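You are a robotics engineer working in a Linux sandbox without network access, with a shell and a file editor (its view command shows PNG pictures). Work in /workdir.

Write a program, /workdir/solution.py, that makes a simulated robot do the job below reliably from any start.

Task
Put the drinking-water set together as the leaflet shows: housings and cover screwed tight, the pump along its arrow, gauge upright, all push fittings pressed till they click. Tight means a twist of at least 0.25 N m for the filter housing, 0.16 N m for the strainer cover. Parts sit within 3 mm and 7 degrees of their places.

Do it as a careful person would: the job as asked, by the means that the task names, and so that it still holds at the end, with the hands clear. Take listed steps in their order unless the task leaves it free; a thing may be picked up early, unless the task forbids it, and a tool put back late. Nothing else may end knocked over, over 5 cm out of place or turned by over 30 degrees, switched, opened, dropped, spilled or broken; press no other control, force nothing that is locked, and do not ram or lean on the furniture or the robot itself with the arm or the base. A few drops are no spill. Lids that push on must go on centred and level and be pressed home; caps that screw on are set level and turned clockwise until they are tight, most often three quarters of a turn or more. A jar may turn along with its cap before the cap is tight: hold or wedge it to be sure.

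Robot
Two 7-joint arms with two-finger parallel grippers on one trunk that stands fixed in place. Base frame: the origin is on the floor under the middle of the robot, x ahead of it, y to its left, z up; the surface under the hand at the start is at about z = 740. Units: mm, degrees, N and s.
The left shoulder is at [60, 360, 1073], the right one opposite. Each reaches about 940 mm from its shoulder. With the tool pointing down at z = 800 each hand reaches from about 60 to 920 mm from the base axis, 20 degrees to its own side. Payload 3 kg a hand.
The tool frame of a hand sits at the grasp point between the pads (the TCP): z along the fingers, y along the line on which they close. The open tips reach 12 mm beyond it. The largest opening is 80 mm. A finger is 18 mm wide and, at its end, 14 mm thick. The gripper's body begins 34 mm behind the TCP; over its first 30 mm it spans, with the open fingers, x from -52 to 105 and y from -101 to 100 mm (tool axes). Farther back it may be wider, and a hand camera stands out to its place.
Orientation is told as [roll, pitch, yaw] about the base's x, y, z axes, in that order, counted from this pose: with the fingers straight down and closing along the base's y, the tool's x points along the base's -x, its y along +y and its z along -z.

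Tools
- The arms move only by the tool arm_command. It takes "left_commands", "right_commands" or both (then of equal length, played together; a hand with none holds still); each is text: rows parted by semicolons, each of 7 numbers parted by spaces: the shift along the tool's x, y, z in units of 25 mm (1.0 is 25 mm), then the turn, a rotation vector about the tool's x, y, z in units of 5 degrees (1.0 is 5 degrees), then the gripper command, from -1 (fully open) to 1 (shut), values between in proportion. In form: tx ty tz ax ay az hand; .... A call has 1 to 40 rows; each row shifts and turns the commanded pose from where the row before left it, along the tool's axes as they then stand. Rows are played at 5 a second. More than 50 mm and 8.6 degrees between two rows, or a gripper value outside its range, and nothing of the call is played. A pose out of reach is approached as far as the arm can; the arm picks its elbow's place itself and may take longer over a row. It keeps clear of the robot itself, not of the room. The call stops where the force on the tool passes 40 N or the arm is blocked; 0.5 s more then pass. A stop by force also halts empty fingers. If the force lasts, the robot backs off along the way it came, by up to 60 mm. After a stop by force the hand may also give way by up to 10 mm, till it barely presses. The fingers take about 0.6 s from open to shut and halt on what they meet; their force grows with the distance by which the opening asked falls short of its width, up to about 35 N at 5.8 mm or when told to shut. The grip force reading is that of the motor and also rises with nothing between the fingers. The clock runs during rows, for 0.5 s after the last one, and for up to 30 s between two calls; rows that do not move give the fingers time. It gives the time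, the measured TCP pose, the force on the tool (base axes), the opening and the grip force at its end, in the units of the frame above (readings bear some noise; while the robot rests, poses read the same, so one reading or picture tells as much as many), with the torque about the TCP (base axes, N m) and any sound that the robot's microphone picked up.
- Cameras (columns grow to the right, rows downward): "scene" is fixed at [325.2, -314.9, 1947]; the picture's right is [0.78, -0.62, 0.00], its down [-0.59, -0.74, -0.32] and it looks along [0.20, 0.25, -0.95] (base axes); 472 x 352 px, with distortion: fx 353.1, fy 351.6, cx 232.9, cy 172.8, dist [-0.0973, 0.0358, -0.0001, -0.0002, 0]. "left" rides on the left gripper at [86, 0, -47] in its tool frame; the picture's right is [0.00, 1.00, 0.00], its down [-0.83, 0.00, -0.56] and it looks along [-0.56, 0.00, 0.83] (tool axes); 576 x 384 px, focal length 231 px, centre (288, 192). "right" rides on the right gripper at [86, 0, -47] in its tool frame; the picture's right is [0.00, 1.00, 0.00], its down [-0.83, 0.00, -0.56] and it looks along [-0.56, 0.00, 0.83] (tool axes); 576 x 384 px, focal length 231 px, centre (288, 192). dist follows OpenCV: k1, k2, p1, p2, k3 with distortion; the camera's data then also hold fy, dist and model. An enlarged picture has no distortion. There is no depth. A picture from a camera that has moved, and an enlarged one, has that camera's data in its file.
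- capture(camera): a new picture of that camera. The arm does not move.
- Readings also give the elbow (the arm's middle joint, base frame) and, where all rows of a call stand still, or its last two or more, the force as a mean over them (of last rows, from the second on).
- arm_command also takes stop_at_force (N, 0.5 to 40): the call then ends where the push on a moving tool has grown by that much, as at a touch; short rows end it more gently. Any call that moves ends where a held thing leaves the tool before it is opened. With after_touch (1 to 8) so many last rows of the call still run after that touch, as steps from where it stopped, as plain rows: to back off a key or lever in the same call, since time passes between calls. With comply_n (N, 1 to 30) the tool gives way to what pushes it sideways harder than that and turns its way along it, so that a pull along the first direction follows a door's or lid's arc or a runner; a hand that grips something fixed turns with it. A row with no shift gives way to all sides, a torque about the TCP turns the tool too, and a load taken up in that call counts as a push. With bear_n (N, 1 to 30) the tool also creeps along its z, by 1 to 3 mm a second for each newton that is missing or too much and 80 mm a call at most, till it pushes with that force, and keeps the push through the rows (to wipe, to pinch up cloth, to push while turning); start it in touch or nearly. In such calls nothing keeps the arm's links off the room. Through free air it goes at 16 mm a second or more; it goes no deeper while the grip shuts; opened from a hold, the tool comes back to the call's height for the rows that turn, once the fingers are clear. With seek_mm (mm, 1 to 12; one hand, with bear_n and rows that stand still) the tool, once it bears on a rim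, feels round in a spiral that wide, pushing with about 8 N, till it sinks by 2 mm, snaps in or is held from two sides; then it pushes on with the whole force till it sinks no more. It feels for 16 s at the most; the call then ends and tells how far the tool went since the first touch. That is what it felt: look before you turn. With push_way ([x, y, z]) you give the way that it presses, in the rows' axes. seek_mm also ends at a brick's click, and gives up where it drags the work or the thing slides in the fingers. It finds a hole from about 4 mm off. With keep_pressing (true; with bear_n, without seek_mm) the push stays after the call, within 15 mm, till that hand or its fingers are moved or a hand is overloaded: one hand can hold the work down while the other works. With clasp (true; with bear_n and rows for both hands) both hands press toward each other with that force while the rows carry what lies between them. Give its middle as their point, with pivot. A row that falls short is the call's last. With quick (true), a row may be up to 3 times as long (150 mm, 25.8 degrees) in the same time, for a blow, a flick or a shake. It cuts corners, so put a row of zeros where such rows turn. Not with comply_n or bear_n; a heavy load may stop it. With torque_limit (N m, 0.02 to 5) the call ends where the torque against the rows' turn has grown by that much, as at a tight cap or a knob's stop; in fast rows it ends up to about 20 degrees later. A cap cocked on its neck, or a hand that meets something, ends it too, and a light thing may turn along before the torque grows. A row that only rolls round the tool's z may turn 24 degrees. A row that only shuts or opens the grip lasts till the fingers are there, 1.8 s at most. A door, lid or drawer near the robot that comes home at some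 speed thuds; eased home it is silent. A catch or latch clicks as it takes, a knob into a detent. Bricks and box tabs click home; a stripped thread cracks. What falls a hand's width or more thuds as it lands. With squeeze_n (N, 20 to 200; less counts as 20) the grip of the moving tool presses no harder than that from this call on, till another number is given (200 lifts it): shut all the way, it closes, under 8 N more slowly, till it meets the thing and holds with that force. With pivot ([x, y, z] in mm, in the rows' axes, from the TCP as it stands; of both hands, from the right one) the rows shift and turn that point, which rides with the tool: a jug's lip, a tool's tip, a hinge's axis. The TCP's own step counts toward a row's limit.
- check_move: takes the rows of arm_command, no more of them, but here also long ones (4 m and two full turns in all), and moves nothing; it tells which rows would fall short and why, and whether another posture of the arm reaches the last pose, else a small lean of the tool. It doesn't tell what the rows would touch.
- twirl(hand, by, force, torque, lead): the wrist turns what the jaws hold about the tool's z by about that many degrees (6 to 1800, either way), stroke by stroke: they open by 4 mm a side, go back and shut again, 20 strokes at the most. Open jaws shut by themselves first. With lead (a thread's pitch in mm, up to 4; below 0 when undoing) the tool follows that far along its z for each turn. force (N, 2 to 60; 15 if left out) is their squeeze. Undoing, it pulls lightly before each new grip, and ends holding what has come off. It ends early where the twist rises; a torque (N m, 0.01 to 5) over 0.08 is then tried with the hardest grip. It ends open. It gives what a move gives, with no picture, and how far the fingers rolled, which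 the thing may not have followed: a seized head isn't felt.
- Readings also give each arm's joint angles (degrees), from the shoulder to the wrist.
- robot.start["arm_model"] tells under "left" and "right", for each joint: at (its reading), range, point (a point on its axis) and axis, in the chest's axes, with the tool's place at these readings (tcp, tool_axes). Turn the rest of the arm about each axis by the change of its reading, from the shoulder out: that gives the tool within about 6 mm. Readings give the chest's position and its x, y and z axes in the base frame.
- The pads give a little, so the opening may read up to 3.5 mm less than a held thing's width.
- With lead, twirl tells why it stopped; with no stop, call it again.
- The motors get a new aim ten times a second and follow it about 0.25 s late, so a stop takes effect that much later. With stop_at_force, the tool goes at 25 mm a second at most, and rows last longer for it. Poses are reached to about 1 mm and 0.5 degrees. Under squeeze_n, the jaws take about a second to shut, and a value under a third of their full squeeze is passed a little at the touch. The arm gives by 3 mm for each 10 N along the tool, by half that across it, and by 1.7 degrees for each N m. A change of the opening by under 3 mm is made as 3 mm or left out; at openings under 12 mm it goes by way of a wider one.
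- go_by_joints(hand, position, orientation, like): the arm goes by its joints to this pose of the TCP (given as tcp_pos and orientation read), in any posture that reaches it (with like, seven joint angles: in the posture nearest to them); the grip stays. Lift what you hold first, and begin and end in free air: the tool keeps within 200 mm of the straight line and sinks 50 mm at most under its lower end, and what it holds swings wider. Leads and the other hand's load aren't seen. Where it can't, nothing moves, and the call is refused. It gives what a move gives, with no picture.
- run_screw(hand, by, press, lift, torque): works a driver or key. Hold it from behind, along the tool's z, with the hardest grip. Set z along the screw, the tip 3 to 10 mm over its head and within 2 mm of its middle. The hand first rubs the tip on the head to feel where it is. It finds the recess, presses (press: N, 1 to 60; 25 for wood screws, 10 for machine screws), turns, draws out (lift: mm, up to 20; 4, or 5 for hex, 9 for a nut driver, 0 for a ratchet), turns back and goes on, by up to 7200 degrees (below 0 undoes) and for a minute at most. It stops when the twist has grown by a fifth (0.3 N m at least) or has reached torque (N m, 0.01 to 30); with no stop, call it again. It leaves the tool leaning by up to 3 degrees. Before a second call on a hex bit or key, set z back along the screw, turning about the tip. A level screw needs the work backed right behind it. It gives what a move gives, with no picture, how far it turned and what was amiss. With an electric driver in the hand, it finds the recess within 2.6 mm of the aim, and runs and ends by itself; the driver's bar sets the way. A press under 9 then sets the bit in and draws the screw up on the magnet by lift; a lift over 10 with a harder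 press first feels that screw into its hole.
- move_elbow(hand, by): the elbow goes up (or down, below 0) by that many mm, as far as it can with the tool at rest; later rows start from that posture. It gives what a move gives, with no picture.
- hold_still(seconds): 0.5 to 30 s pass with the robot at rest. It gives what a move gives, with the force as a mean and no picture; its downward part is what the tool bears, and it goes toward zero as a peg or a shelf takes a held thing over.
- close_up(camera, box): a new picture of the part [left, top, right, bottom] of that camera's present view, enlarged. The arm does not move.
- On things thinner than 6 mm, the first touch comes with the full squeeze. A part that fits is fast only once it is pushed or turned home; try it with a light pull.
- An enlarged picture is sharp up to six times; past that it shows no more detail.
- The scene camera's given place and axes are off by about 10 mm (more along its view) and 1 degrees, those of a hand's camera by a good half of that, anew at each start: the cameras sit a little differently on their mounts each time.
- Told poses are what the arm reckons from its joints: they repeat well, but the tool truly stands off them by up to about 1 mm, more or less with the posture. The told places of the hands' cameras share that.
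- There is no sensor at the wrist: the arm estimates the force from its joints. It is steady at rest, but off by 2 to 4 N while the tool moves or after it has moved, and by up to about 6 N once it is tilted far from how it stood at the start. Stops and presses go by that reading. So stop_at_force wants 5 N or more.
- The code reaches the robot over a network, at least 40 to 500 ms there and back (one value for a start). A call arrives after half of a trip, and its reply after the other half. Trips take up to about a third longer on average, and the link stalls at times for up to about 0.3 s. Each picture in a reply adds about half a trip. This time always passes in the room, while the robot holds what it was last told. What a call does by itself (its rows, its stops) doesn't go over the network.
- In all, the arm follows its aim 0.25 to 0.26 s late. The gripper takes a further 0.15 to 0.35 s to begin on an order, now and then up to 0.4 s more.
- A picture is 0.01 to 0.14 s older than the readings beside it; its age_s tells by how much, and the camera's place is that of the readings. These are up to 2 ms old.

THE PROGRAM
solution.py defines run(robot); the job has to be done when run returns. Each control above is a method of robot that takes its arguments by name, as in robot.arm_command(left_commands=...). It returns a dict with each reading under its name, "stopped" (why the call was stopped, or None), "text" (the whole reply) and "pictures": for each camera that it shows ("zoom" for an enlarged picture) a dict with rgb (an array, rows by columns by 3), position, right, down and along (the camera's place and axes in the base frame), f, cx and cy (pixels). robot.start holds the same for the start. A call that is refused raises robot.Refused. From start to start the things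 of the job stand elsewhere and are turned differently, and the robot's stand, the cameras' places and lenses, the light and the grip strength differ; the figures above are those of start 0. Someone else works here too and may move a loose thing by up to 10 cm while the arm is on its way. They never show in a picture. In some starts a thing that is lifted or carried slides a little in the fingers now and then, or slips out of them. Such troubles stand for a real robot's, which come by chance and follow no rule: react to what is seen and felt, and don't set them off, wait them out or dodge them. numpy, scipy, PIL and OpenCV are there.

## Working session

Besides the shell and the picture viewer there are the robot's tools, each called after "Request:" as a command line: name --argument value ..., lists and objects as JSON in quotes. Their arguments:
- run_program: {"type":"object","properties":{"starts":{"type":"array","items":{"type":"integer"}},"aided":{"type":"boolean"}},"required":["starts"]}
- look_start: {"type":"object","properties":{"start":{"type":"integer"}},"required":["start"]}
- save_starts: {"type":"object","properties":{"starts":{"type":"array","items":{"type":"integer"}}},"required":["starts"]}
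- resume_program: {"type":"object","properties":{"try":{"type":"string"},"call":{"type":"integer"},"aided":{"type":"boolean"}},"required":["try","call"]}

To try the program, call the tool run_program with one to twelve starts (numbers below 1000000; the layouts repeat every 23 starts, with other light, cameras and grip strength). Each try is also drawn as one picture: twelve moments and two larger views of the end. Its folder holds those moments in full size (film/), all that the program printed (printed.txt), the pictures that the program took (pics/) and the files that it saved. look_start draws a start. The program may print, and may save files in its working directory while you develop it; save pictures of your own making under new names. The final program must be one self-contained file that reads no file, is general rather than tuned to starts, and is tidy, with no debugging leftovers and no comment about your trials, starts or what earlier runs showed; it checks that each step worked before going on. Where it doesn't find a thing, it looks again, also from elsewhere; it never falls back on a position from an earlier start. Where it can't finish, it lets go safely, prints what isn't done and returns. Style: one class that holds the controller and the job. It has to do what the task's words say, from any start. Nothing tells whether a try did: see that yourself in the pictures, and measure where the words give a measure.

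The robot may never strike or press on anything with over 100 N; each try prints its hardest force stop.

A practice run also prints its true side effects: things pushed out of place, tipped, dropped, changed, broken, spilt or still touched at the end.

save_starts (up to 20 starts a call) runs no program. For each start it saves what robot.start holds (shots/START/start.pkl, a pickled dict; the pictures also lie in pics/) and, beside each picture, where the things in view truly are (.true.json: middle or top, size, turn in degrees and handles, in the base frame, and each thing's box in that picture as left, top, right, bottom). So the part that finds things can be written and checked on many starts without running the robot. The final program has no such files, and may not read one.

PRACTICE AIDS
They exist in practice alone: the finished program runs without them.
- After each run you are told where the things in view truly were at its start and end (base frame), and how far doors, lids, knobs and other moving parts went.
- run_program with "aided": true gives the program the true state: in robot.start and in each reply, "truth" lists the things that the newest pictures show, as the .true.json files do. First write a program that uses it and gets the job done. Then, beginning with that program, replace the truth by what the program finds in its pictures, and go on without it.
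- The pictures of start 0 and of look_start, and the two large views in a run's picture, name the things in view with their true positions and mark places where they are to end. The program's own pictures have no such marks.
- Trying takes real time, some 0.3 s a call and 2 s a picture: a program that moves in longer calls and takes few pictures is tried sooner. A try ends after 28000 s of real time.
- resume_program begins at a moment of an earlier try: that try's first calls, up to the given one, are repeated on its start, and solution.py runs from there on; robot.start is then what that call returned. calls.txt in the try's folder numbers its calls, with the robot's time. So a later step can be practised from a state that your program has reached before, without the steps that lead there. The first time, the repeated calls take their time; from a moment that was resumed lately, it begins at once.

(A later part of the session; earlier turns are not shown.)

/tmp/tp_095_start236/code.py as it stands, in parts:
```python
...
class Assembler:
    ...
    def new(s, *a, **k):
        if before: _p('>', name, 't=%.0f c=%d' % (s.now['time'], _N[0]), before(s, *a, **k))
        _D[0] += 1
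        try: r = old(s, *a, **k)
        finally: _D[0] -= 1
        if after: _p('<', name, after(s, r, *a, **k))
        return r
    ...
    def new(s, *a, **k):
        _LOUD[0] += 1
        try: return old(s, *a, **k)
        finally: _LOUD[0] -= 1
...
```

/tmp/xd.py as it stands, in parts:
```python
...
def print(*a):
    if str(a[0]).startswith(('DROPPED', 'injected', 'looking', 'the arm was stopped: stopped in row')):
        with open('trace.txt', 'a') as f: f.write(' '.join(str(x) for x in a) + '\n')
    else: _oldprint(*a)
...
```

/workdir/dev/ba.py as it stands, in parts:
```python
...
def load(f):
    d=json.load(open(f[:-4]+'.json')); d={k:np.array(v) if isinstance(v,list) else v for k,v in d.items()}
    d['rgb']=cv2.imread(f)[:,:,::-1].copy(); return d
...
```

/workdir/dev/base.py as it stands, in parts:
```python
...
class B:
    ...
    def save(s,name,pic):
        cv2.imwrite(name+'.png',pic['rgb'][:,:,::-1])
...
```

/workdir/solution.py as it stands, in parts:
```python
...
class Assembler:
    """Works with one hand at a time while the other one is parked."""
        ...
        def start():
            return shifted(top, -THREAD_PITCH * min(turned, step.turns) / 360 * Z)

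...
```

View /workdir/runs/099_start257/film.png

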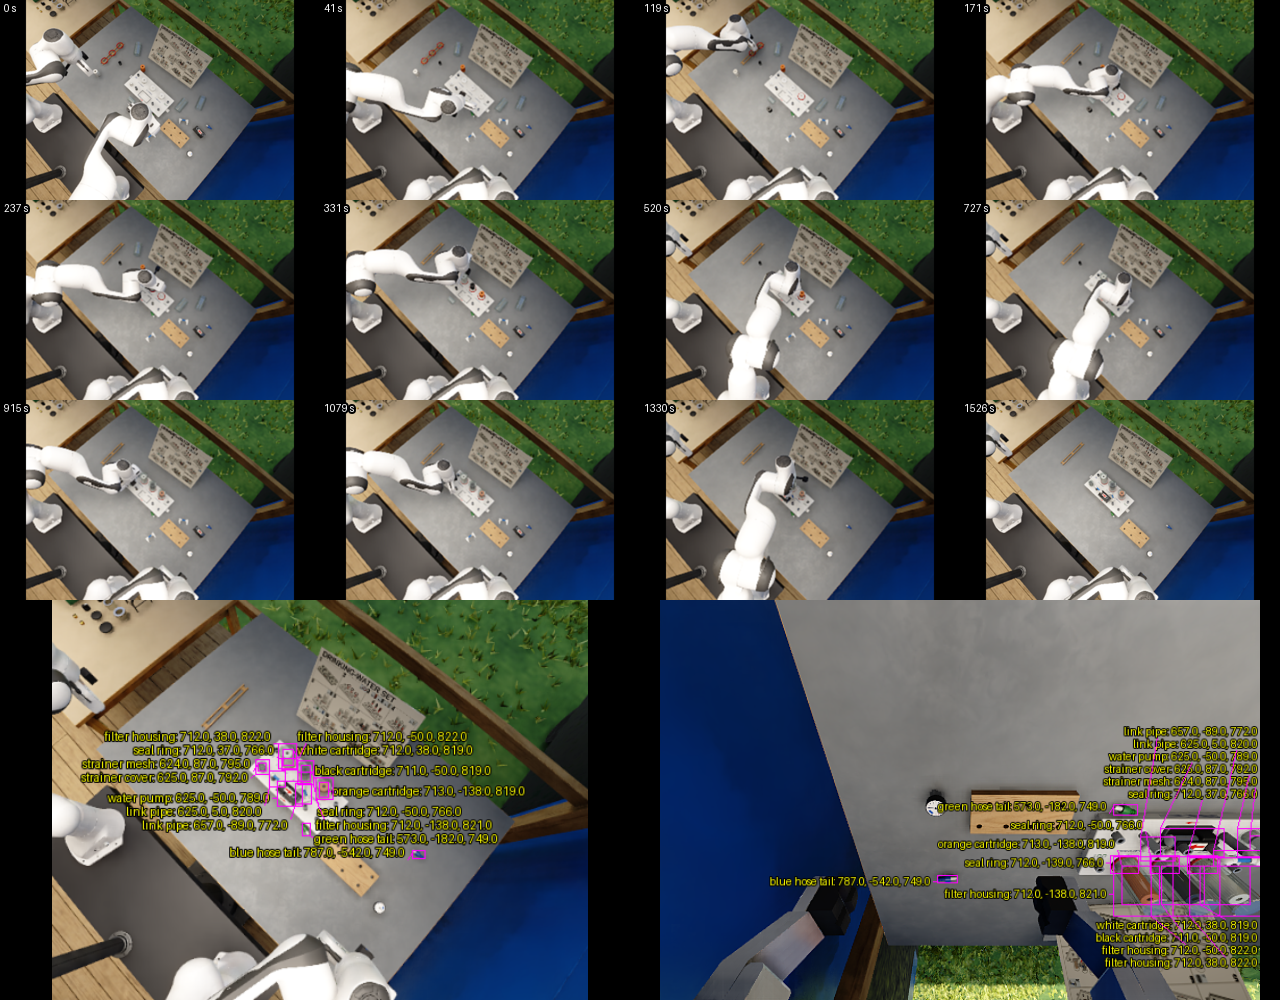

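```bash
cd /workdir && awk '$1>=560 && $1<=860' runs/099_start264/calls.txt | awk '{printf "%s:%s:%s ", $1,$2,substr($4,1,5)} END {print ""}' | fold -w 200; ls runs/099_start264/pics | tr '\n' ' ' | fold -w 200; ls runs/099_start257/pics | tail -15; cat dev/mk.py | head -40
```

```text
560:1151.2:arm_c 561:1151.6:close 562:1155.6:arm_c 563:1158.2:go_by 564:1158.5:close 565:1160.0:arm_c 566:1161.0:arm_c 567:1163.4:arm_c 568:1164.4:arm_c 569:1165.4:arm_c 570:1166.5:arm_c 571:1168.1:ar
m_c 572:1169.7:arm_c 573:1171.1:arm_c 574:1173.5:go_by 575:1175.4:arm_c 576:1175.7:close 577:1177.3:arm_c 578:1178.3:arm_c 579:1179.4:arm_c 580:1182.5:arm_c 581:1184.2:arm_c 582:1185.2:arm_c 583:1186.
8:arm_c 584:1187.1:close 585:1188.2:arm_c 586:1189.3:arm_c 587:1191.1:arm_c 588:1193.3:go_by 589:1194.5:arm_c 590:1194.8:close 591:1196.5:go_by 592:1196.8:close 593:1198.3:arm_c 594:1199.2:arm_c 595:1
200.2:arm_c 596:1201.2:arm_c 597:1203.4:arm_c 598:1204.3:arm_c 599:1205.5:arm_c 600:1206.5:arm_c 601:1208.6:arm_c 602:1210.0:arm_c 603:1211.7:arm_c 604:1216.3:go_by 605:1217.7:arm_c 606:1217.9:close 6
07:1220.0:arm_c 608:1221.1:go_by 609:1222.5:arm_c 610:1222.7:close 611:1224.5:arm_c 612:1225.5:arm_c 613:1226.5:arm_c 614:1229.1:arm_c 615:1230.0:arm_c 616:1231.0:arm_c 617:1233.7:arm_c 618:1235.2:arm
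_c 619:1236.6:arm_c 620:1238.2:arm_c 621:1238.5:close 622:1239.8:arm_c 623:1240.9:arm_c 624:1242.2:arm_c 625:1245.6:go_by 626:1246.7:arm_c 627:1247.0:close 628:1248.7:arm_c 629:1251.3:arm_c 630:1252.3
:arm_c 631:1253.3:arm_c 632:1254.4:arm_c 633:1261.6:twirl 634:1264.5:arm_c 635:1265.4:arm_c 636:1266.4:arm_c 637:1267.4:arm_c 638:1274.5:twirl 639:1277.3:arm_c 640:1278.3:arm_c 641:1285.5:twirl 642:12
88.2:arm_c 643:1289.2:arm_c 644:1290.2:arm_c 645:1291.2:arm_c 646:1292.2:arm_c 647:1299.7:twirl 648:1302.4:arm_c 649:1303.5:arm_c 650:1304.4:arm_c 651:1305.4:arm_c 652:1306.4:arm_c 653:1313.7:twirl 65
4:1316.4:arm_c 655:1317.4:arm_c 656:1318.4:arm_c 657:1325.5:twirl 658:1328.3:arm_c 659:1329.3:arm_c 660:1336.5:twirl 661:1339.2:arm_c 662:1340.2:arm_c 663:1341.2:arm_c 664:1342.1:arm_c 665:1343.3:arm_
c 666:1350.8:twirl 667:1353.6:arm_c 668:1354.5:arm_c 669:1355.5:arm_c 670:1356.5:arm_c 671:1357.5:arm_c 672:1364.6:twirl 673:1367.4:arm_c 674:1368.4:arm_c 675:1369.4:arm_c 676:1370.4:arm_c 677:1371.4:
arm_c 678:1378.6:twirl 679:1381.5:arm_c 680:1382.5:arm_c 681:1383.5:arm_c 682:1384.4:arm_c 683:1385.4:arm_c 684:1392.6:twirl 685:1395.4:arm_c 686:1396.4:arm_c 687:1397.4:arm_c 688:1398.4:arm_c 689:139
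9.4:arm_c 690:1406.6:twirl 691:1409.4:arm_c 692:1410.4:arm_c 693:1411.4:arm_c 694:1412.4:arm_c 695:1413.4:arm_c 696:1420.9:twirl 697:1423.6:arm_c 698:1424.6:arm_c 699:1425.6:arm_c 700:1426.6:arm_c 701
:1427.5:arm_c 702:1434.7:twirl 703:1437.5:arm_c 704:1438.5:arm_c 705:1439.4:arm_c 706:1440.4:arm_c 707:1441.4:arm_c 708:1448.5:twirl 709:1451.3:arm_c 710:1452.3:arm_c 711:1453.4:arm_c 712:1460.9:twirl
 713:1463.8:arm_c 714:1464.8:arm_c 715:1465.8:arm_c 716:1466.8:arm_c 717:1467.8:arm_c 718:1475.3:twirl 719:1478.1:arm_c 720:1479.1:arm_c 721:1480.0:arm_c 722:1481.0:arm_c 723:1482.1:arm_c 724:1489.5:t
wirl 725:1492.3:arm_c 726:1493.3:arm_c 727:1500.5:twirl 728:1503.2:arm_c 729:1504.2:arm_c 730:1505.2:arm_c 731:1506.2:arm_c 732:1507.2:arm_c 733:1514.3:twirl 734:1517.1:arm_c 735:1518.1:arm_c 736:1519
.1:arm_c 737:1520.0:arm_c 738:1521.0:arm_c 739:1528.2:twirl 740:1531.0:arm_c 741:1531.9:arm_c 742:1532.9:arm_c 743:1540.4:twirl 744:1543.2:arm_c 745:1544.1:arm_c 746:1545.1:arm_c 747:1546.1:arm_c 748:
1547.1:arm_c 749:1554.3:twirl 750:1557.1:arm_c 751:1558.0:arm_c 752:1559.0:arm_c 753:1566.2:twirl 754:1568.9:arm_c 755:1569.9:arm_c 756:1570.8:arm_c 757:1571.8:arm_c 758:1579.0:twirl 759:1581.8:arm_c 
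760:1582.8:arm_c 761:1583.8:arm_c 762:1584.8:arm_c 763:1585.7:arm_c 764:1592.9:twirl 765:1595.6:arm_c 766:1596.6:arm_c 767:1597.6:arm_c 768:1598.6:arm_c 769:1600.3:arm_c 770:1608.5:twirl 771:1611.3:ar
m_c 772:1612.2:arm_c 773:1613.3:arm_c 774:1620.8:twirl 775:1623.5:arm_c 776:1624.5:arm_c 777:1625.5:arm_c 778:1632.6:twirl 779:1635.4:arm_c 780:1636.3:arm_c 781:1637.3:arm_c 782:1638.3:arm_c 783:1645.
7:twirl 784:1648.5:arm_c 785:1649.5:arm_c 786:1656.7:twirl 787:1659.4:arm_c 788:1660.4:arm_c 789:1661.4:arm_c 790:1662.5:arm_c 791:1663.5:arm_c 792:1670.7:twirl 793:1673.5:arm_c 794:1674.5:arm_c 795:1
675.4:arm_c 796:1676.4:arm_c 797:1677.4:arm_c 798:1684.8:twirl 799:1687.6:arm_c 800:1688.6:arm_c 801:1689.6:arm_c 802:1690.6:arm_c 803:1691.6:arm_c 804:1699.1:twirl 805:1701.8:arm_c 806:1702.8:arm_c 8
07:1703.8:arm_c 808:1711.0:twirl 809:1713.7:arm_c 810:1714.9:arm_c 811:1715.8:arm_c 812:1716.8:arm_c 813:1717.8:arm_c 814:1724.9:twirl 815:1727.7:arm_c 816:1728.7:arm_c 817:1732.2:arm_c 818:1733.4:arm
_c 819:1735.3:go_by 820:1735.6:close 821:1737.2:arm_c 822:1739.5:arm_c 823:1743.1:arm_c 824:1744.2:go_by 825:1744.5:close 826:1746.1:arm_c 827:1748.4:arm_c 828:1752.0:arm_c 829:1753.7:go_by 830:1753.9
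:close 831:1755.8:arm_c 832:1758.1:arm_c 833:1761.7:arm_c 834:1763.5:go_by 835:1763.8:close 836:1765.4:arm_c 837:1767.9:arm_c 838:1771.5:arm_c 839:1772.6:arm_c 840:1774.1:arm_c 841:1776.6:go_by 842:17
76.9:captu 843:1780.3:go_by 844:1780.6:captu 845:1784.7:go_by 846:1786.2:arm_c 847:1790.1:go_by 848:1790.3:captu 849:1796.6:go_by 850:1796.8:captu 851:1801.0:go_by 852:1804.6:go_by 853:1804.8:captu 85
4:1808.7:go_by 855:1808.9:captu 856:1811.8:go_by 857:1812.1:captu 858:1814.5:go_by 859:1814.9:captu 860:1817.7:go_by 
000_left.json 000_left.png 000_right.json 000_right.png 000_scene.json 000_scene.png 003_right.json 003_right.png 006_right.json 006_right.png 008_right.json 008_right.png 011_right.json 011_right.png
 013_right.json 013_right.png 016_right.json 016_right.png 019_right.json 019_right.png 021_right.json 021_right.png 025_left.json 025_left.png 028_left.json 028_left.png 030_left.json 030_left.png 03
3_left.json 033_left.png 035_left.json 035_left.png 038_left.json 038_left.png 040_left.json 040_left.png 045_zoom.json 045_zoom.png 063_zoom.json 063_zoom.png 075_zoom.json 075_zoom.png 092_zoom.json
 092_zoom.png 097_zoom.json 097_zoom.png 1010_zoom.json 1010_zoom.png 1018_zoom.json 1018_zoom.png 1024_zoom.json 1024_zoom.png 1037_zoom.json 1037_zoom.png 1052_zoom.json 1052_zoom.png 1060_zoom.json
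 1060_zoom.png 1065_zoom.json 1065_zoom.png 1077_zoom.json 1077_zoom.png 1088_zoom.json 1088_zoom.png 1101_zoom.json 1101_zoom.png 1105_zoom.json 1105_zoom.png 1119_zoom.json 1119_zoom.png 1129_zoom.j
son 1129_zoom.png 1137_zoom.json 1137_zoom.png 1142_zoom.json 1142_zoom.png 114_zoom.json 114_zoom.png 1155_zoom.json 1155_zoom.png 1170_zoom.json 1170_zoom.png 1178_zoom.json 1178_zoom.png 1183_zoom.
json 1183_zoom.png 118_zoom.json 118_zoom.png 1195_zoom.json 1195_zoom.png 1209_zoom.json 1209_zoom.png 1217_zoom.json 1217_zoom.png 1221_zoom.json 1221_zoom.png 129_zoom.json 129_zoom.png 133_zoom.js
on 133_zoom.png 142_zoom.json 142_zoom.png 151_zoom.json 151_zoom.png 158_zoom.json 158_zoom.png 172_zoom.json 172_zoom.png 183_zoom.json 183_zoom.png 186_zoom.json 186_zoom.png 201_zoom.json 201_zoom
.png 210_zoom.json 210_zoom.png 213_zoom.json 213_zoom.png 228_zoom.json 228_zoom.png 237_zoom.json 237_zoom.png 243_zoom.json 243_zoom.png 248_left.json 248_left.png 253_left.json 253_left.png 256_zo
om.json 256_zoom.png 258_zoom.json 258_zoom.png 272_zoom.json 272_zoom.png 283_zoom.json 283_zoom.png 293_zoom.json 293_zoom.png 298_right.json 298_right.png 300_right.json 300_right.png 302_right.jso
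n 302_right.png 304_right.json 304_right.png 307_right.json 307_right.png 309_right.json 309_right.png 311_right.json 311_right.png 313_right.json 313_right.png 315_right.json 315_right.png 319_left.j
son 319_left.png 322_left.json 322_left.png 324_left.json 324_left.png 326_left.json 326_left.png 328_left.json 328_left.png 330_left.json 330_left.png 332_left.json 332_left.png 336_right.json 336_ri
ght.png 339_right.json 339_right.png 341_right.json 341_right.png 343_right.json 343_right.png 345_right.json 345_right.png 349_zoom.json 349_zoom.png 364_zoom.json 364_zoom.png 377_zoom.json 377_zoom
.png 383_zoom.json 383_zoom.png 421_zoom.json 421_zoom.png 432_zoom.json 432_zoom.png 445_zoom.json 445_zoom.png 451_zoom.json 451_zoom.png 490_zoom.json 490_zoom.png 504_zoom.json 504_zoom.png 512_zo
om.json 512_zoom.png 518_zoom.json 518_zoom.png 531_zoom.json 531_zoom.png 543_zoom.json 543_zoom.png 549_zoom.json 549_zoom.png 591_zoom.json 591_zoom.png 603_zoom.json 603_zoom.png 607_zoom.json 607
_zoom.png 615_zoom.json 615_zoom.png 618_zoom.json 618_zoom.png 630_zoom.json 630_zoom.png 638_zoom.json 638_zoom.png 645_zoom.json 645_zoom.png 647_zoom.json 647_zoom.png 661_zoom.json 661_zoom.png 6
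65_zoom.json 665_zoom.png 676_zoom.json 676_zoom.png 682_zoom.json 682_zoom.png 882_zoom.json 882_zoom.png 887_zoom.json 887_zoom.png 892_zoom.json 892_zoom.png 897_zoom.json 897_zoom.png 904_left.jso
n 904_left.png 906_left.json 906_left.png 910_right.json 910_right.png 912_right.json 912_right.png 916_left.json 916_left.png 918_left.json 918_left.png 920_left.json 920_left.png 922_left.json 922_l
eft.png 924_left.json 924_left.png 926_left.json 926_left.png 928_left.json 928_left.png 932_right.json 932_right.png 934_right.json 934_right.png 936_right.json 936_right.png 938_right.json 938_right
.png 940_right.json 940_right.png 942_right.json 942_right.png 944_right.json 944_right.png 946_right.json 946_right.png 948_right.json 948_right.png 950_right.json 950_right.png 952_right.json 952_ri
ght.png 954_right.json 954_right.png 956_zoom.json 956_zoom.png 971_zoom.json 971_zoom.png 979_zoom.json 979_zoom.png 983_zoom.json 983_zoom.png 995_zoom.json 995_zoom.png 821_left.png
823_left.json
823_left.png
825_left.json
825_left.png
827_left.json
827_left.png
829_left.json
829_left.png
831_left.json
831_left.png
833_left.json
833_left.png
835_left.json
835_left.png
"""mk.py [rundir call] [--until N] : builds a traced solution.py (optionally resuming from a saved state)"""
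import sys,glob,pickle,re,os,py_compile
a=sys.argv[1:]; until=99
if '--until' in a: i=a.index('--until'); until=int(a[i+1]); del a[i:i+2]
res=''; exp=''
if '--exp' in a: i=a.index('--exp'); exp=open(a[i+1]).read(); del a[i:i+2]
if a:
    d=glob.glob('/workdir/runs/%s*'%a[0])[0]; st=pickle.load(open(glob.glob(d+'/**/state%04d.pkl'%int(a[1]),recursive=True)[0],'rb')); st['calls']=int(a[1])
    st['first']=sum(1 for n,f,l,loose in st['things'] if not loose)-4
    for h in ('mounts','plates'): st[h]={k:v.tolist() for k,v in st[h].items()}
    res=pickle.dumps(st,protocol=2) and None
    import numpy as np
    for h in ('mounts','plates'): st[h]={k:np.array(v) for k,v in st[h].items()}
    res=pickle.dumps(st).hex()
src=''.join(open(f).read() for f in sorted(glob.glob('/workdir/src/*.py')))
open('/workdir/solution.py','w').write(src+open('/workdir/dev/trace.py').read()+'RESUME=%r\nUNTIL=%d\n'%(res,until)+exp)
py_compile.compile('/workdir/solution.py',doraise=True)
```

```bash
cd /workdir && grep -n "STEPS" -B3 -A22 src/20_models.py | sed -n 1,70p; python3 - <<'EOF'
from PIL import Image, ImageDraw
import glob
d='/workdir/runs/099_start264/pics/'
names=['661_zoom','665_zoom','676_zoom','682_zoom','882_zoom','887_zoom','892_zoom','897_zoom']
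W=Image.new('RGB',(4*432,2*288))
for i,n in enumerate(names):
    im=Image.open(d+n+'.png').convert('RGB').resize((432,288)); ImageDraw.Draw(im).text((4,4),n,fill='yellow'); W.paste(im,((i%4)*432,(i//4)*288))
W.save('/tmp/m.png')
EOF
```

```text
202-                  turns=360 * (release - seat) / THREAD_PITCH)
203-
204-
205:STEPS = [altered(step, number=number) for number, step in enumerate([
206-    *(fitting(RING, HEADS[i], 0, 39, "tuck", release=16) for i in (2, 0, 1)),
207-    *(fitting(sort, at, 21, 39) for sort, at in zip(CARTRIDGES, HEADS)),
208-    *(fitting(HOUSING, at, 6, 91, "screw", torque=0.5, release=15) for at in HEADS),
209-    fitting(MESH, STRAINER, 15, 27),
210-    fitting(COVER, STRAINER, 1, 49, "screw", torque=0.35, release=10),
211-    fitting(PUMP, (FRONT, 0), 1, 8, "press", release=2),
212-    *(fitting(LINK, (FRONT, y), 37, 52, "press", release=41) for y in (55.5, -55.5)),
213-    *(fitting(sort, at, 6, 20, "press", release=10) for sort, at in zip(TAILS, (INLET, OUTLET))),
214-    fitting(GAUGE, GAUGE_SOCKET, 6, 20, "press", release=10),
215-])]
216-
217-
218-def last_step(sort):
219:    return [step for step in STEPS if step.sort.name == sort.name][-1]
220-
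221-
222-def middle_of(thing):
223-    return carry(thing.frame, thing.sort.shape.middle)
224-
225-
226-def hull_of(thing):
227-    return carry(thing.frame, thing.sort.shape.hull)
228-
229-
230-def blockers_of(things):
231-    return [(thing.sort.solids, thing.frame) for thing in things]
232-
233-
```

View /tmp/m.png

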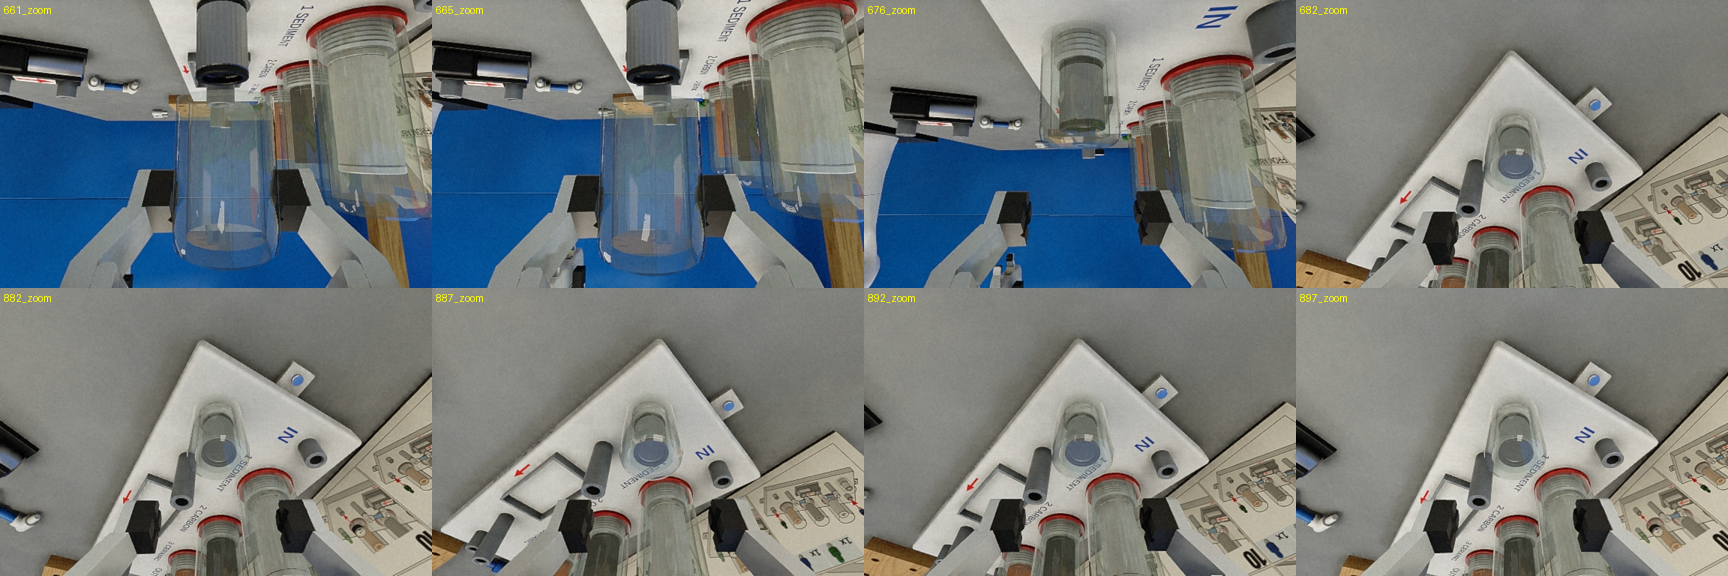

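```bash
cd /workdir && grep -n "THREAD_PITCH =" src/*.py; grep -c twirl runs/099_start*/calls.txt; cat > dev/x_probe264.py <<'EOF'


def run(robot):
    a = Assembler(robot)
    print(robot.start["text"][:1500])
    print({k: v for k, v in robot.start.items() if k not in ("pictures", "text", "arm_model")})
EOF
cat src/*.py dev/x_probe264.py > solution.py
```

```text
runs/099_start249/calls.txt:29
runs/099_start256/calls.txt:31
runs/099_start257/calls.txt:37
runs/099_start258/calls.txt:41
runs/099_start259/calls.txt:37
runs/099_start260/calls.txt:29
runs/099_start261/calls.txt:40
runs/099_start262/calls.txt:27
runs/099_start263/calls.txt:30
runs/099_start264/calls.txt:54
runs/099_start265/calls.txt:36
runs/099_start266/calls.txt:37
```

Request:
resume_program --try "099_start264" --call 814

```text
start 264: the program ran to its end; ended at 1681 s after 0 calls; force stops 3, the hardest at 54 N; side effects: none; picture: runs/100_start264/film.png
truly, at the start (base frame, mm): seal ring middle [503.0, 308.0, 750.0], turned -93.0 degrees; white cartridge middle [697.0, 140.0, 775.0], turned 90.0 degrees; seal ring middle [593.0, 303.0, 750.0], turned -93.0 degrees; black cartridge middle [587.0, 405.0, 775.0], turned -91.0 degrees; seal ring middle [683.0, 299.0, 750.0], turned -93.0 degrees; orange cartridge middle [862.0, 271.0, 775.0], turned -64.0 degrees; strainer mesh middle [793.0, 268.0, 757.0], turned 143.0 degrees; filter housing middle [819.0, -527.0, 768.0], turned 133.0 degrees; filter housing middle [874.0, -377.0, 768.0], turned 56.0 degrees; filter housing middle [569.0, 206.0, 768.0], turned 149.0 degrees; strainer cover middle [546.0, -17.0, 760.0], turned -98.0 degrees; water pump middle [443.0, -103.0, 765.0], turned -28.0 degrees;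 link pipe middle [473.0, -550.0, 748.0], turned -99.0 degrees; blue hose tail middle [697.0, -347.0, 749.0], turned -87.0 degrees; link pipe middle [471.0, -227.0, 748.0], turned -25.0 degrees; green hose tail middle [720.0, -427.0, 749.0], turned 168.0 degrees
truly, at the end (base frame, mm): seal ring middle [712.0, -11.0, 766.0], turned -153.0 degrees; white cartridge middle [712.0, -12.0, 819.0], turned 68.0 degrees; seal ring middle [712.0, -99.0, 766.0], turned 118.0 degrees; black cartridge middle [712.0, -100.0, 819.0], turned 117.0 degrees; seal ring middle [712.0, -189.0, 766.0], turned 74.0 degrees; orange cartridge middle [713.0, -188.0, 819.0], turned 9.0 degrees; strainer mesh middle [624.0, 37.0, 795.0], turned 133.0 degrees; filter housing middle [712.0, -188.0, 821.0], turned -82.0 degrees; filter housing middle [712.0, -100.0, 821.0], turned -61.0 degrees; filter housing middle [712.0, -12.0, 821.0], turned -70.0 degrees; strainer cover middle [625.0, 37.0, 793.0], turned -179.0 degrees; water pump middle [443.0, -103.0, 765.0], turned -28.0 degrees; link pipe middle [473.0, -550.0, 748.0], turned -99.0 degrees; blue hose tail middle [697.0, -347.0, 749.0], turned -87.0 degrees; link pipe middle [471.0, -227.0, 748.0], turned -25.0 degrees; green hose tail middle [720.0, -427.0, 749.0], turned 168.0 degrees
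time: 1680.5
left_tcp_pos: [561.0, -21.3, 806.4]
left_orientation: [0.5, -0.4, 122.0]
left_force: [-1.0, 0.8, -0.7]
left_mean force: [-0.94, 0.78, -0.61]
left_ft_torque: [-0.23, -0.31, 0.05]
left_grip_width: 0.0
left_finger_force: 2.6
left_joint angles: [98.6, 86.1, -80.3, 102.2, 88.1, 80.3, 118.9]
left_elbow: [93.0, 35.1, 1081.0]
right_tcp_pos: [380.3, -520.1, 1080.4]
right_orientation: [0.0, 0.0, 0.2]
right_force: [0.9, -1.3, -0.9]
right_mean force: [0.85, -1.28, -0.83]
right_ft_torque: [0.18, 0.3, -0.08]
right_grip_width: 70.6
right_finger_force: 0.0
right_joint angles: [-25.5, -34.6, -0.9, 150.4, -0.6, 64.2, -26.2]
right_elbow: [-41.1, -313.2, 1380.1]
chest position: [0.0, 0.0, 1073.1]
chest axes: [[1.0, 0.0, 0.0], [0.0, 1.0, 0.0], [0.0, 0.0, 1.0]]
stops so far: 3, the hardest at 54 N
fingers rolled: 0.0
strokes: 0
stopped: the jaws are shut, and hold nothing
{'stopped': 'the jaws are shut, and hold nothing', 'time': 1680.5, 'left_tcp_pos': [561.0, -21.3, 806.4], 'left_orientation': [0.5, -0.4, 122.0], 'left_force': [-1.0, 0.8, -0.7], 'left_mean force': [-0.94, 0.78, -0.61], 'left_ft_torque': [-0.23, -0.31, 0.05], 'left_grip_width': 0.0, 'left_finger_force': 2.6, 'left_joint angles': [98.6, 86.1, -80.3, 102.2, 88.1, 80.3, 118.9], 'left_elbow': [93.0, 35.1, 1081.0], 'right_tcp_pos': [380.3, -520.1, 1080.4], 'right_orientation': [0.0, 0.0, 0.2], 'right_force': [0.9, -1.3, -0.9], 'right_mean force': [0.85, -1.28, -0.83], 'right_ft_torque': [0.18, 0.3, -0.08], 'right_grip_width': 70.6, 'right_finger_force': 0.0, 'right_joint angles': [-25.5, -34.6, -0.9, 150.4, -0.6, 64.2, -26.2], 'right_elbow': [-41.1, -313.2, 1380.1], 'chest position': [0.0, 0.0, 1073.1], 'chest axes': [[1.0, 0.0, 0.0], [0.0, 1.0, 0.0], [0.0, 0.0, 1.0]], 'stops so far': '3, the hardest at 54 N', 'fingers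 rolled': 0.0, 'strokes': 0}
```

```bash
cd /workdir && cat src/*.py > solution.py; grep -n "THREAD_PITCH" src/*.py | head -3; ls runs | awk -F_ '{print $1}' | uniq -c | tail -12 | tr '\n' ' '; ls runs/095_start232 runs/097_*/ | head -30; cat dev/trace.py | head -80
```

```text
src/20_models.py:10:THREAD_PITCH, RING_SQUASHED, RING_EASED = 3.0, 35.5, 50.0
src/20_models.py:202:                  turns=360 * (release - seat) / THREAD_PITCH)
src/70_job.py:659:            return shifted(top, -THREAD_PITCH * min(turned, step.turns) / 360 * Z)
      1 089       1 090      12 091      12 092       1 093       1 094      12 095       1 096       8 097      12 098      12 099       1 100 runs/095_start232:
calls.txt
film
film.png
pics
printed.txt
rec.pkl
replay.txt
solution.py

runs/097_start10/:
calls.txt
f016_1.jpg
f017_2.jpg
f017_3.jpg
f017_4.jpg
f017_5.jpg
f017_6.jpg
f018_7.jpg
f019_8.jpg
f020_10.jpg
f020_11.jpg
f020_12.jpg
f020_13.jpg
f020_9.jpg
f021_14.jpg
f022_15.jpg
f023_16.jpg
f023_17.jpg
f023_18.jpg


# ---------------- dev tracing
import time as _time, pickle as _pickle, traceback as _tb
np.set_printoptions(precision=1, suppress=True, linewidth=220)
_D = [0]
_N = [0]
_PIC = [0]
def _f(fr):
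    if fr is None: return 'None'
    return '%s ax%s yaw%.0f' % (fr[:3, 3], np.round(fr[:3, 2] * 100), heading(fr[:3, 0]))
def _desc(t): return '%d%s%s' % (round(angle_between(t[:3, 2], -Z)), '' if abs(t[2, 0]) < .05 else 'h' if t[2, 0] > 0 else 'l', 'r' if abs(t[2, 1]) > .1 else '')
import builtins as _b
_LOG = []
def _p(*a):
    with open('trace.txt', 'a') as f: f.write('  ' * _D[0] + ' '.join(str(x) for x in a) + '\n')
def print(*a):
    with open('trace.txt', 'a') as f: f.write(' '.join(str(x) for x in a) + '\n')
    if not str(a[0]).endswith('in place'): _b.print(*a)
def _wrap(name, before=None, after=None):
    old = getattr(Assembler, name)
    def new(s, *a, **k):
        if before: _p('>', name, 't=%.0f c=%d' % (s.now['time'], _N[0]), before(s, *a, **k))
        _D[0] += 1
        try: r = old(s, *a, **k)
        finally: _D[0] -= 1
        if after: _p('<', name, after(s, r, *a, **k))
        return r
    setattr(Assembler, name, new)
_oldcall = Assembler.call
def _call(s, control, **k):
    _N[0] += 1
    try: r = _oldcall(s, control, **k)
    except s.robot.Refused as e:
        _p('REFUSED', control, e); raise
    o = {a: b for a, b in k.items() if not a.endswith('commands') and a not in ('position', 'orientation', 'like', 'hand')}
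    if r or s.now.get('heard') or control == 'twirl' or 'bear_n' in o or 'squeeze_n' in o:
        _p('.', control, o, 'c=%d t=%.1f' % (_N[0], s.now['time']), 'tcp', s.read('tcp_pos'), 'F', s.read('force'), 'w', s.read('grip_width'), 'heard', s.now.get('heard'), 'rolled', s.now.get('fingers rolled'), 'STOP', r and r.split(': ')[-1][:48])
    return r
Assembler.call = _call
_oldview = Assembler.view_of
def _view(s, p):
    _N[0] += 1; _PIC[0] += 1
    return _oldview(s, p)
Assembler.view_of = _view
_LOUD = [0]
_oldfit = fit_pose
_FITS = []
def fit_pose(views, model, frame, spread, **k):
    r = _oldfit(views, model, frame, spread, **k)
    if _LOUD[0]:
        _p('fit pic%d' % _PIC[0], 'plate' if model is PLATE else '', 'score %.2f' % r.score, r.values)
        v = views[0]
        im = np.clip(v.rgb[:, :, ::-1], 0, 255).astype('u1').copy()
        for q in seen_edges(v, model, r.frame).spots: cv2.circle(im, tuple((q * 8).round().astype(int).tolist()), 5, (0, 255, 255), -1, cv2.LINE_AA, 3)
        _FITS.append(1); cv2.imwrite('f%03d_%d.jpg' % (_PIC[0], len(_FITS)), im, [1, 80])
    return r
def _loud(name):
    old = getattr(Assembler, name)
    def new(s, *a, **k):
        _LOUD[0] += 1
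        try: return old(s, *a, **k)
        finally: _LOUD[0] -= 1
    setattr(Assembler, name, new)
for _n in ('measure', 'seat_error', 'check_hold', 'tuck', 'clings'): hasattr(Assembler, _n) and _loud(_n)
def _state(s):
    return dict(mounts=s.mounts, plates=s.plates, bench=s.bench, hand=s.hand, openings=s.openings, things=[(t.sort.name, t.frame, t.lost, t.loose) for t in s.things])
def _save(s, *a, **k):
    _pickle.dump(_state(s), open('state%04d.pkl' % _N[0], 'wb')); return ''
_wrap('survey', lambda s: '', lambda s, r: _save(s) + str({h: (s.mounts[h][:3, 3], turn_of(s.mounts[h][:3, :3]), _f(s.plates[h])) for h in SIDES}) + ''.join('\n    %s %s' % (t.sort.name, _f(t.frame)) for t in s.things))
_wrap('mount', lambda s, st: _save(s) + '%d %s' % (st.number, st.sort.name), lambda s, r, st: r)
_wrap('bring', lambda s, l: '%s %s %s>%s mode %d cost %.1f last %s from %s to %s' % (l.thing.sort.name, l.hand, _desc(l.tool), _desc(l.target @ l.hold.frame), l.mode, l.cost, l.last, _f(l.thing.frame), _f(l.target)), lambda s, r, l: r)
_wrap('shove', lambda s, p: '%s %s %s open %d by %s' % (p.thing.sort.name, p.hand, _desc(p.tool), p.opening, (p.target - p.thing.frame)[:3, 3]), lambda s, r, p: _f(p.thing.frame))
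_wrap('take', None, lambda s, r, l: '%s %s w %s' % (r, _f(l.thing.frame), s.read('grip_width')))
_wrap('seek', lambda s, t: t.sort.name, lambda s, r, t: '%s %s' % (t.lost, _f(t.frame)))
_wrap('lower', None, lambda s, r, tool, *a, **k: '%s off %s F %s' % (r < 3, (s.tool() - tool)[:3, 3], s.read('force')))
_wrap('tuck', lambda s, *a: '', lambda s, r, *a: r)
_wrap('fasten', None, lambda s, r, t, st: '%s %s' % (r, carry(inverse(s.plates[s.hand] @ pose((*st.at, st.seat))), t.frame[:3, 3])))
_wrap('replan_held', lambda s, l, lay: 'grip off %s %s' % ((s.held.grip - l.hold.frame)[:3, 3], turn_of(l.hold.frame[:3, :3].T @ s.held.grip[:3, :3])), lambda s, r, l, lay: l.last)
_wrap('screw', lambda s, *a: '', lambda s, r, *a: r)
```

```bash
cd /workdir && cat dev/x_rec.py | head -40; python3 - <<'EOF'
import pickle,glob,numpy as np
r=pickle.load(open('runs/095_start232/rec.pkl','rb'))
print(type(r),len(r))
for e in r:
    if e[0]=='twirl':
        print(e[1]); print({k:v for k,v in e[2].items() if k not in('pictures','text')}); break
print(len(glob.glob('runs/*/rec.pkl')))
EOF
```

```text
# ---- dev: record all calls
import pickle as _pk
class _Rec:
    def __init__(s, robot):
        s._r, s.start, s.Refused = robot, robot.start, robot.Refused
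        s._f = open('rec.pkl', 'wb'); _pk.dump(dict(robot.start), s._f)
    def __getattr__(s, name):
        def call(**k):
            try: r = getattr(s._r, name)(**k)
            except s.Refused as e:
                _pk.dump((name, k, str(e)), s._f); s._f.flush(); raise
            _pk.dump((name, k, dict(r)), s._f); s._f.flush()
            return r
        return call
def run(robot):
    Assembler(_Rec(robot)).run()
<class 'dict'> 23
66
```

```bash
cd /workdir && cat > dev/twirls.py <<'EOF'
import pickle,glob,sys,numpy as np
out={}
for f in sorted(glob.glob('runs/09[125]*/rec.pkl')):
    h=open(f,'rb'); pickle.load(h); seq=[]; prev=None; n=0
    while True:
        try: name,k,r=pickle.load(h)
        except EOFError: break
        n+=1
        if isinstance(r,str): continue
        if name=='twirl':
            hd=k['hand']
            seq.append((n,k['torque'],k['by'],r.get('fingers rolled'),r.get('strokes'),round(r['time']-prev['time'],1),str(r['stopped']),r[hd+'_grip_width'],r[hd+'_tcp_pos'],r['text']))
        prev=r
    out[f]=seq
pickle.dump(out,open('/tmp/twirls.pkl','wb'))
EOF
time python3 dev/twirls.py; python3 - <<'EOF'
import pickle,collections
o=pickle.load(open('/tmp/twirls.pkl','rb'))
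print(collections.Counter(s[6] for q in o.values() for s in q))
for f,q in o.items():
    L=[];t=0;k=0
    for s in q:
        t+=s[3] or 0;k+=1
        if 'torque asked' in s[6]:
            L.append('%s by%d n%d tot%d last%d dt%.1f'%('C' if s[1]<.4 else 'H',s[2],k,t,s[3],s[5])); t=0;k=0
    print(f[5:17],' | '.join(L), 'REST' if k else '')
q=list(o.values())[0]
print(q[0][9][-400:]); print([s for s in q if 'torque asked' in s[6]][0][9][-500:])
EOF
```

```text
Counter({'None': 1149, 'the twist at the wrist rose to the torque asked for': 144, 'the force on the tool changed by as much as was asked; the commanded pose is now the measured one': 2})
091_start208 H by200 n6 tot1086 last86 dt16.1 | H by200 n6 tot1093 last93 dt16.1 | H by200 n6 tot1085 last85 dt15.1 | C by120 n9 tot1043 last83 dt16.4 
091_start209 H by200 n6 tot1086 last86 dt15.6 | H by200 n6 tot1093 last93 dt16.0 | H by200 n6 tot1086 last86 dt16.1 | C by60 n19 tot1097 last17 dt15.1 
091_start210 H by200 n6 tot1092 last92 dt16.0 | H by200 n6 tot1106 last106 dt16.8 | H by200 n6 tot1078 last78 dt16.1 | C by60 n19 tot1097 last17 dt14.8 
091_start211 H by200 n7 tot1201 last1 dt13.3 | H by140 n8 tot1094 last114 dt17.4 | H by140 n8 tot1088 last108 dt17.3 | C by60 n19 tot1081 last1 dt13.9 
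091_start212 H by200 n6 tot1086 last86 dt15.5 | H by200 n6 tot1077 last77 dt16.3 | H by200 n6 tot1086 last86 dt16.8 | C by60 n18 tot1061 last41 dt16.7 
091_start213 H by200 n6 tot1093 last93 dt16.2 | H by140 n8 tot1082 last102 dt16.2 | H by140 n8 tot1082 last102 dt26.1 | C by60 n19 tot1097 last17 dt14.7 
091_start214 H by200 n6 tot1087 last87 dt15.9 | H by140 n8 tot1083 last103 dt16.3 | H by140 n8 tot1082 last102 dt24.5 | C by60 n18 tot1062 last42 dt16.3 
091_start215 H by200 n6 tot1092 last92 dt15.4 | H by200 n6 tot1070 last70 dt15.7 | H by200 n6 tot1093 last93 dt15.8 | C by60 n19 tot1092 last12 dt14.9 
091_start216 H by200 n6 tot1093 last93 dt16.5 | H by140 n8 tot1101 last121 dt18.2 | H by140 n8 tot1082 last102 dt16.6 | C by60 n19 tot1081 last1 dt14.1 
091_start217 H by200 n6 tot1092 last92 dt16.0 | H by140 n8 tot1082 last102 dt16.4 | H by140 n8 tot1082 last102 dt16.4 | C by60 n19 tot1111 last31 dt17.1 
091_start218 H by200 n6 tot1086 last86 dt16.3 | H by140 n8 tot1082 last102 dt16.4 | H by140 n8 tot1101 last121 dt18.2 | C by60 n19 tot1082 last2 dt14.2 
091_start219 H by200 n6 tot1086 last86 dt16.6 | H by200 n6 tot1064 last64 dt15.4 | H by200 n6 tot1086 last86 dt16.8 | C by60 n19 tot1092 last12 dt15.3 
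092_start220 H by200 n6 tot1087 last87 dt15.7 | H by200 n6 tot1086 last86 dt15.6 | H by200 n6 tot1085 last85 dt14.9 | C by60 n19 tot1095 last15 dt13.9 
092_start221 H by200 n6 tot1070 last70 dt15.2 | H by140 n8 tot1082 last102 dt16.2 | H by140 n8 tot1082 last102 dt15.9 | C by60 n19 tot1082 last2 dt13.7 
092_start222 H by200 n6 tot1091 last91 dt16.3 | H by200 n6 tot1086 last86 dt15.3 | H by200 n6 tot1063 last63 dt15.4 | C by100 n11 tot1063 last63 dt16.1 
092_start223 H by200 n6 tot1086 last86 dt16.0 | H by200 n6 tot1085 last85 dt15.5 | H by200 n6 tot1092 last92 dt16.0 | C by80 n14 tot1077 last37 dt15.3 
092_start224 H by200 n6 tot1093 last93 dt16.4 | H by200 n6 tot1086 last86 dt16.6 | H by200 n6 tot1092 last92 dt15.8 | C by60 n19 tot1081 last1 dt13.7 
092_start225 H by200 n6 tot1086 last86 dt16.0 | H by200 n6 tot1093 last93 dt16.3 | H by200 n6 tot1086 last86 dt15.8 | C by100 n11 tot1063 last63 dt16.0 
092_start226 H by200 n6 tot1086 last86 dt15.6 | H by200 n6 tot1099 last99 dt15.2 | H by200 n6 tot1086 last86 dt15.5 | C by40 n27 tot1062 last22 dt14.3 
092_start227 H by200 n6 tot1086 last86 dt16.2 | H by200 n6 tot1104 last104 dt17.2 | H by200 n6 tot1086 last86 dt16.5 | C by120 n12 tot1131 last17 dt15.5 
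092_start228 H by200 n6 tot1093 last93 dt16.4 | H by200 n6 tot1099 last99 dt16.7 | H by200 n6 tot1086 last86 dt16.6 | C by60 n19 tot1081 last1 dt13.9 
092_start229 H by200 n6 tot1099 last99 dt16.1 | H by200 n6 tot1092 last92 dt16.1 | H by200 n6 tot1093 last93 dt16.4 | C by100 n11 tot1063 last63 dt16.5 
092_start230 H by200 n6 tot1086 last86 dt16.5 | H by140 n8 tot1083 last103 dt16.8 | H by140 n8 tot1088 last108 dt16.8 | C by60 n18 tot1061 last41 dt16.1 
092_start231 H by200 n6 tot1105 last105 dt16.3 | H by140 n8 tot1082 last102 dt16.5 | H by140 n8 tot1099 last119 dt17.4 | C by60 n19 tot1082 last2 dt13.6 
095_start232 H by200 n6 tot1092 last92 dt15.9 | H by200 n6 tot1092 last92 dt16.0 | H by200 n6 tot1092 last92 dt15.7 | C by100 n11 tot1063 last63 dt15.9 
095_start233 H by200 n6 tot1093 last93 dt16.3 | H by200 n6 tot1064 last64 dt15.0 | H by200 n6 tot1077 last77 dt15.9 | C by60 n18 tot1061 last41 dt16.2 
095_start234 H by200 n6 tot1086 last86 dt16.1 | H by200 n6 tot1092 last92 dt15.8 | H by200 n6 tot1103 last103 dt17.3 | C by60 n18 tot1061 last41 dt16.5 
095_start235 H by200 n6 tot1070 last70 dt16.5 | H by200 n6 tot1086 last86 dt16.9 | H by200 n6 tot1086 last86 dt16.6 | C by60 n19 tot1082 last2 dt14.4 
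095_start236 H by200 n6 tot1070 last70 dt15.9 | H by200 n6 tot1093 last93 dt16.0 | H by200 n6 tot1084 last84 dt17.1 | C by100 n11 tot1063 last63 dt16.5 
095_start237 H by200 n6 tot1086 last86 dt15.9 | H by200 n6 tot1070 last70 dt15.8 | H by200 n7 tot1241 last41 dt21.5 | C by60 n19 tot1097 last17 dt14.7 
095_start238 H by200 n6 tot1091 last91 dt15.5 | H by200 n6 tot1091 last91 dt15.6 | H by200 n6 tot1086 last86 dt15.7 | C by60 n18 tot1061 last41 dt16.3 
095_start239 H by200 n6 tot1092 last92 dt16.3 | H by200 n6 tot1099 last99 dt17.6 | H by200 n6 tot1092 last92 dt15.7 | C by60 n18 tot1061 last41 dt17.4 
095_start240 H by200 n6 tot1086 last86 dt15.1 | H by200 n6 tot1070 last70 dt15.7 | H by200 n6 tot1105 last105 dt16.5 | C by60 n19 tot1081 last1 dt13.7 
095_start241 H by200 n6 tot1093 last93 dt16.8 | H by200 n6 tot1086 last86 dt15.6 | H by200 n6 tot1092 last92 dt15.6 | C by100 n11 tot1063 last63 dt16.1 
095_start242 H by200 n6 tot1086 last86 dt15.5 | H by200 n6 tot1092 last92 dt15.9 | H by200 n6 tot1064 last64 dt15.3 | C by120 n9 tot1043 last83 dt16.2 
095_start243 H by200 n6 tot1086 last86 dt15.9 | H by140 n8 tot1082 last102 dt16.5 | H by140 n8 tot1082 last102 dt16.7 | C by60 n19 tot1082 last2 dt13.6 
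1, 0.0, -30.0]
right_force: [-0.7, 0.7, -0.5]
right_mean force: [-0.45, 0.78, -0.41]
right_ft_torque: [-0.1, 0.02, -0.04]
right_grip_width: 69.7
right_finger_force: 0.1
right_joint angles: [34.7, 48.2, -9.1, 77.3, 8.4, 55.1, 53.8]
right_elbow: [306.1, -206.0, 1222.9]
chest position: [0.2, -0.2, 1073.0]
chest axes: [[1.0, 0.0, 0.0], [0.0, 1.0, 0.0], [0.0, 0.0, 1.0]]
fingers rolled: 200.0
strokes: 2
2.1, 856.8]
right_orientation: [0.0, -0.2, 141.1]
right_force: [-0.2, 1.0, -0.7]
right_mean force: [-0.28, 1.01, -0.62]
right_ft_torque: [-0.17, -0.02, 0.01]
right_grip_width: 69.7
right_finger_force: 0.0
right_joint angles: [10.5, 51.5, 24.5, 76.5, -22.6, 56.8, -101.9]
right_elbow: [342.9, -272.9, 1210.9]
chest position: [0.2, -0.2, 1073.0]
chest axes: [[1.0, 0.0, 0.0], [0.0, 1.0, 0.0], [0.0, 0.0, 1.0]]
fingers rolled: 86.0
strokes: 3
stopped: the twist at the wrist rose to the torque asked for
real	0m3.922s
user	0m0.435s
sys	0m1.181s
```

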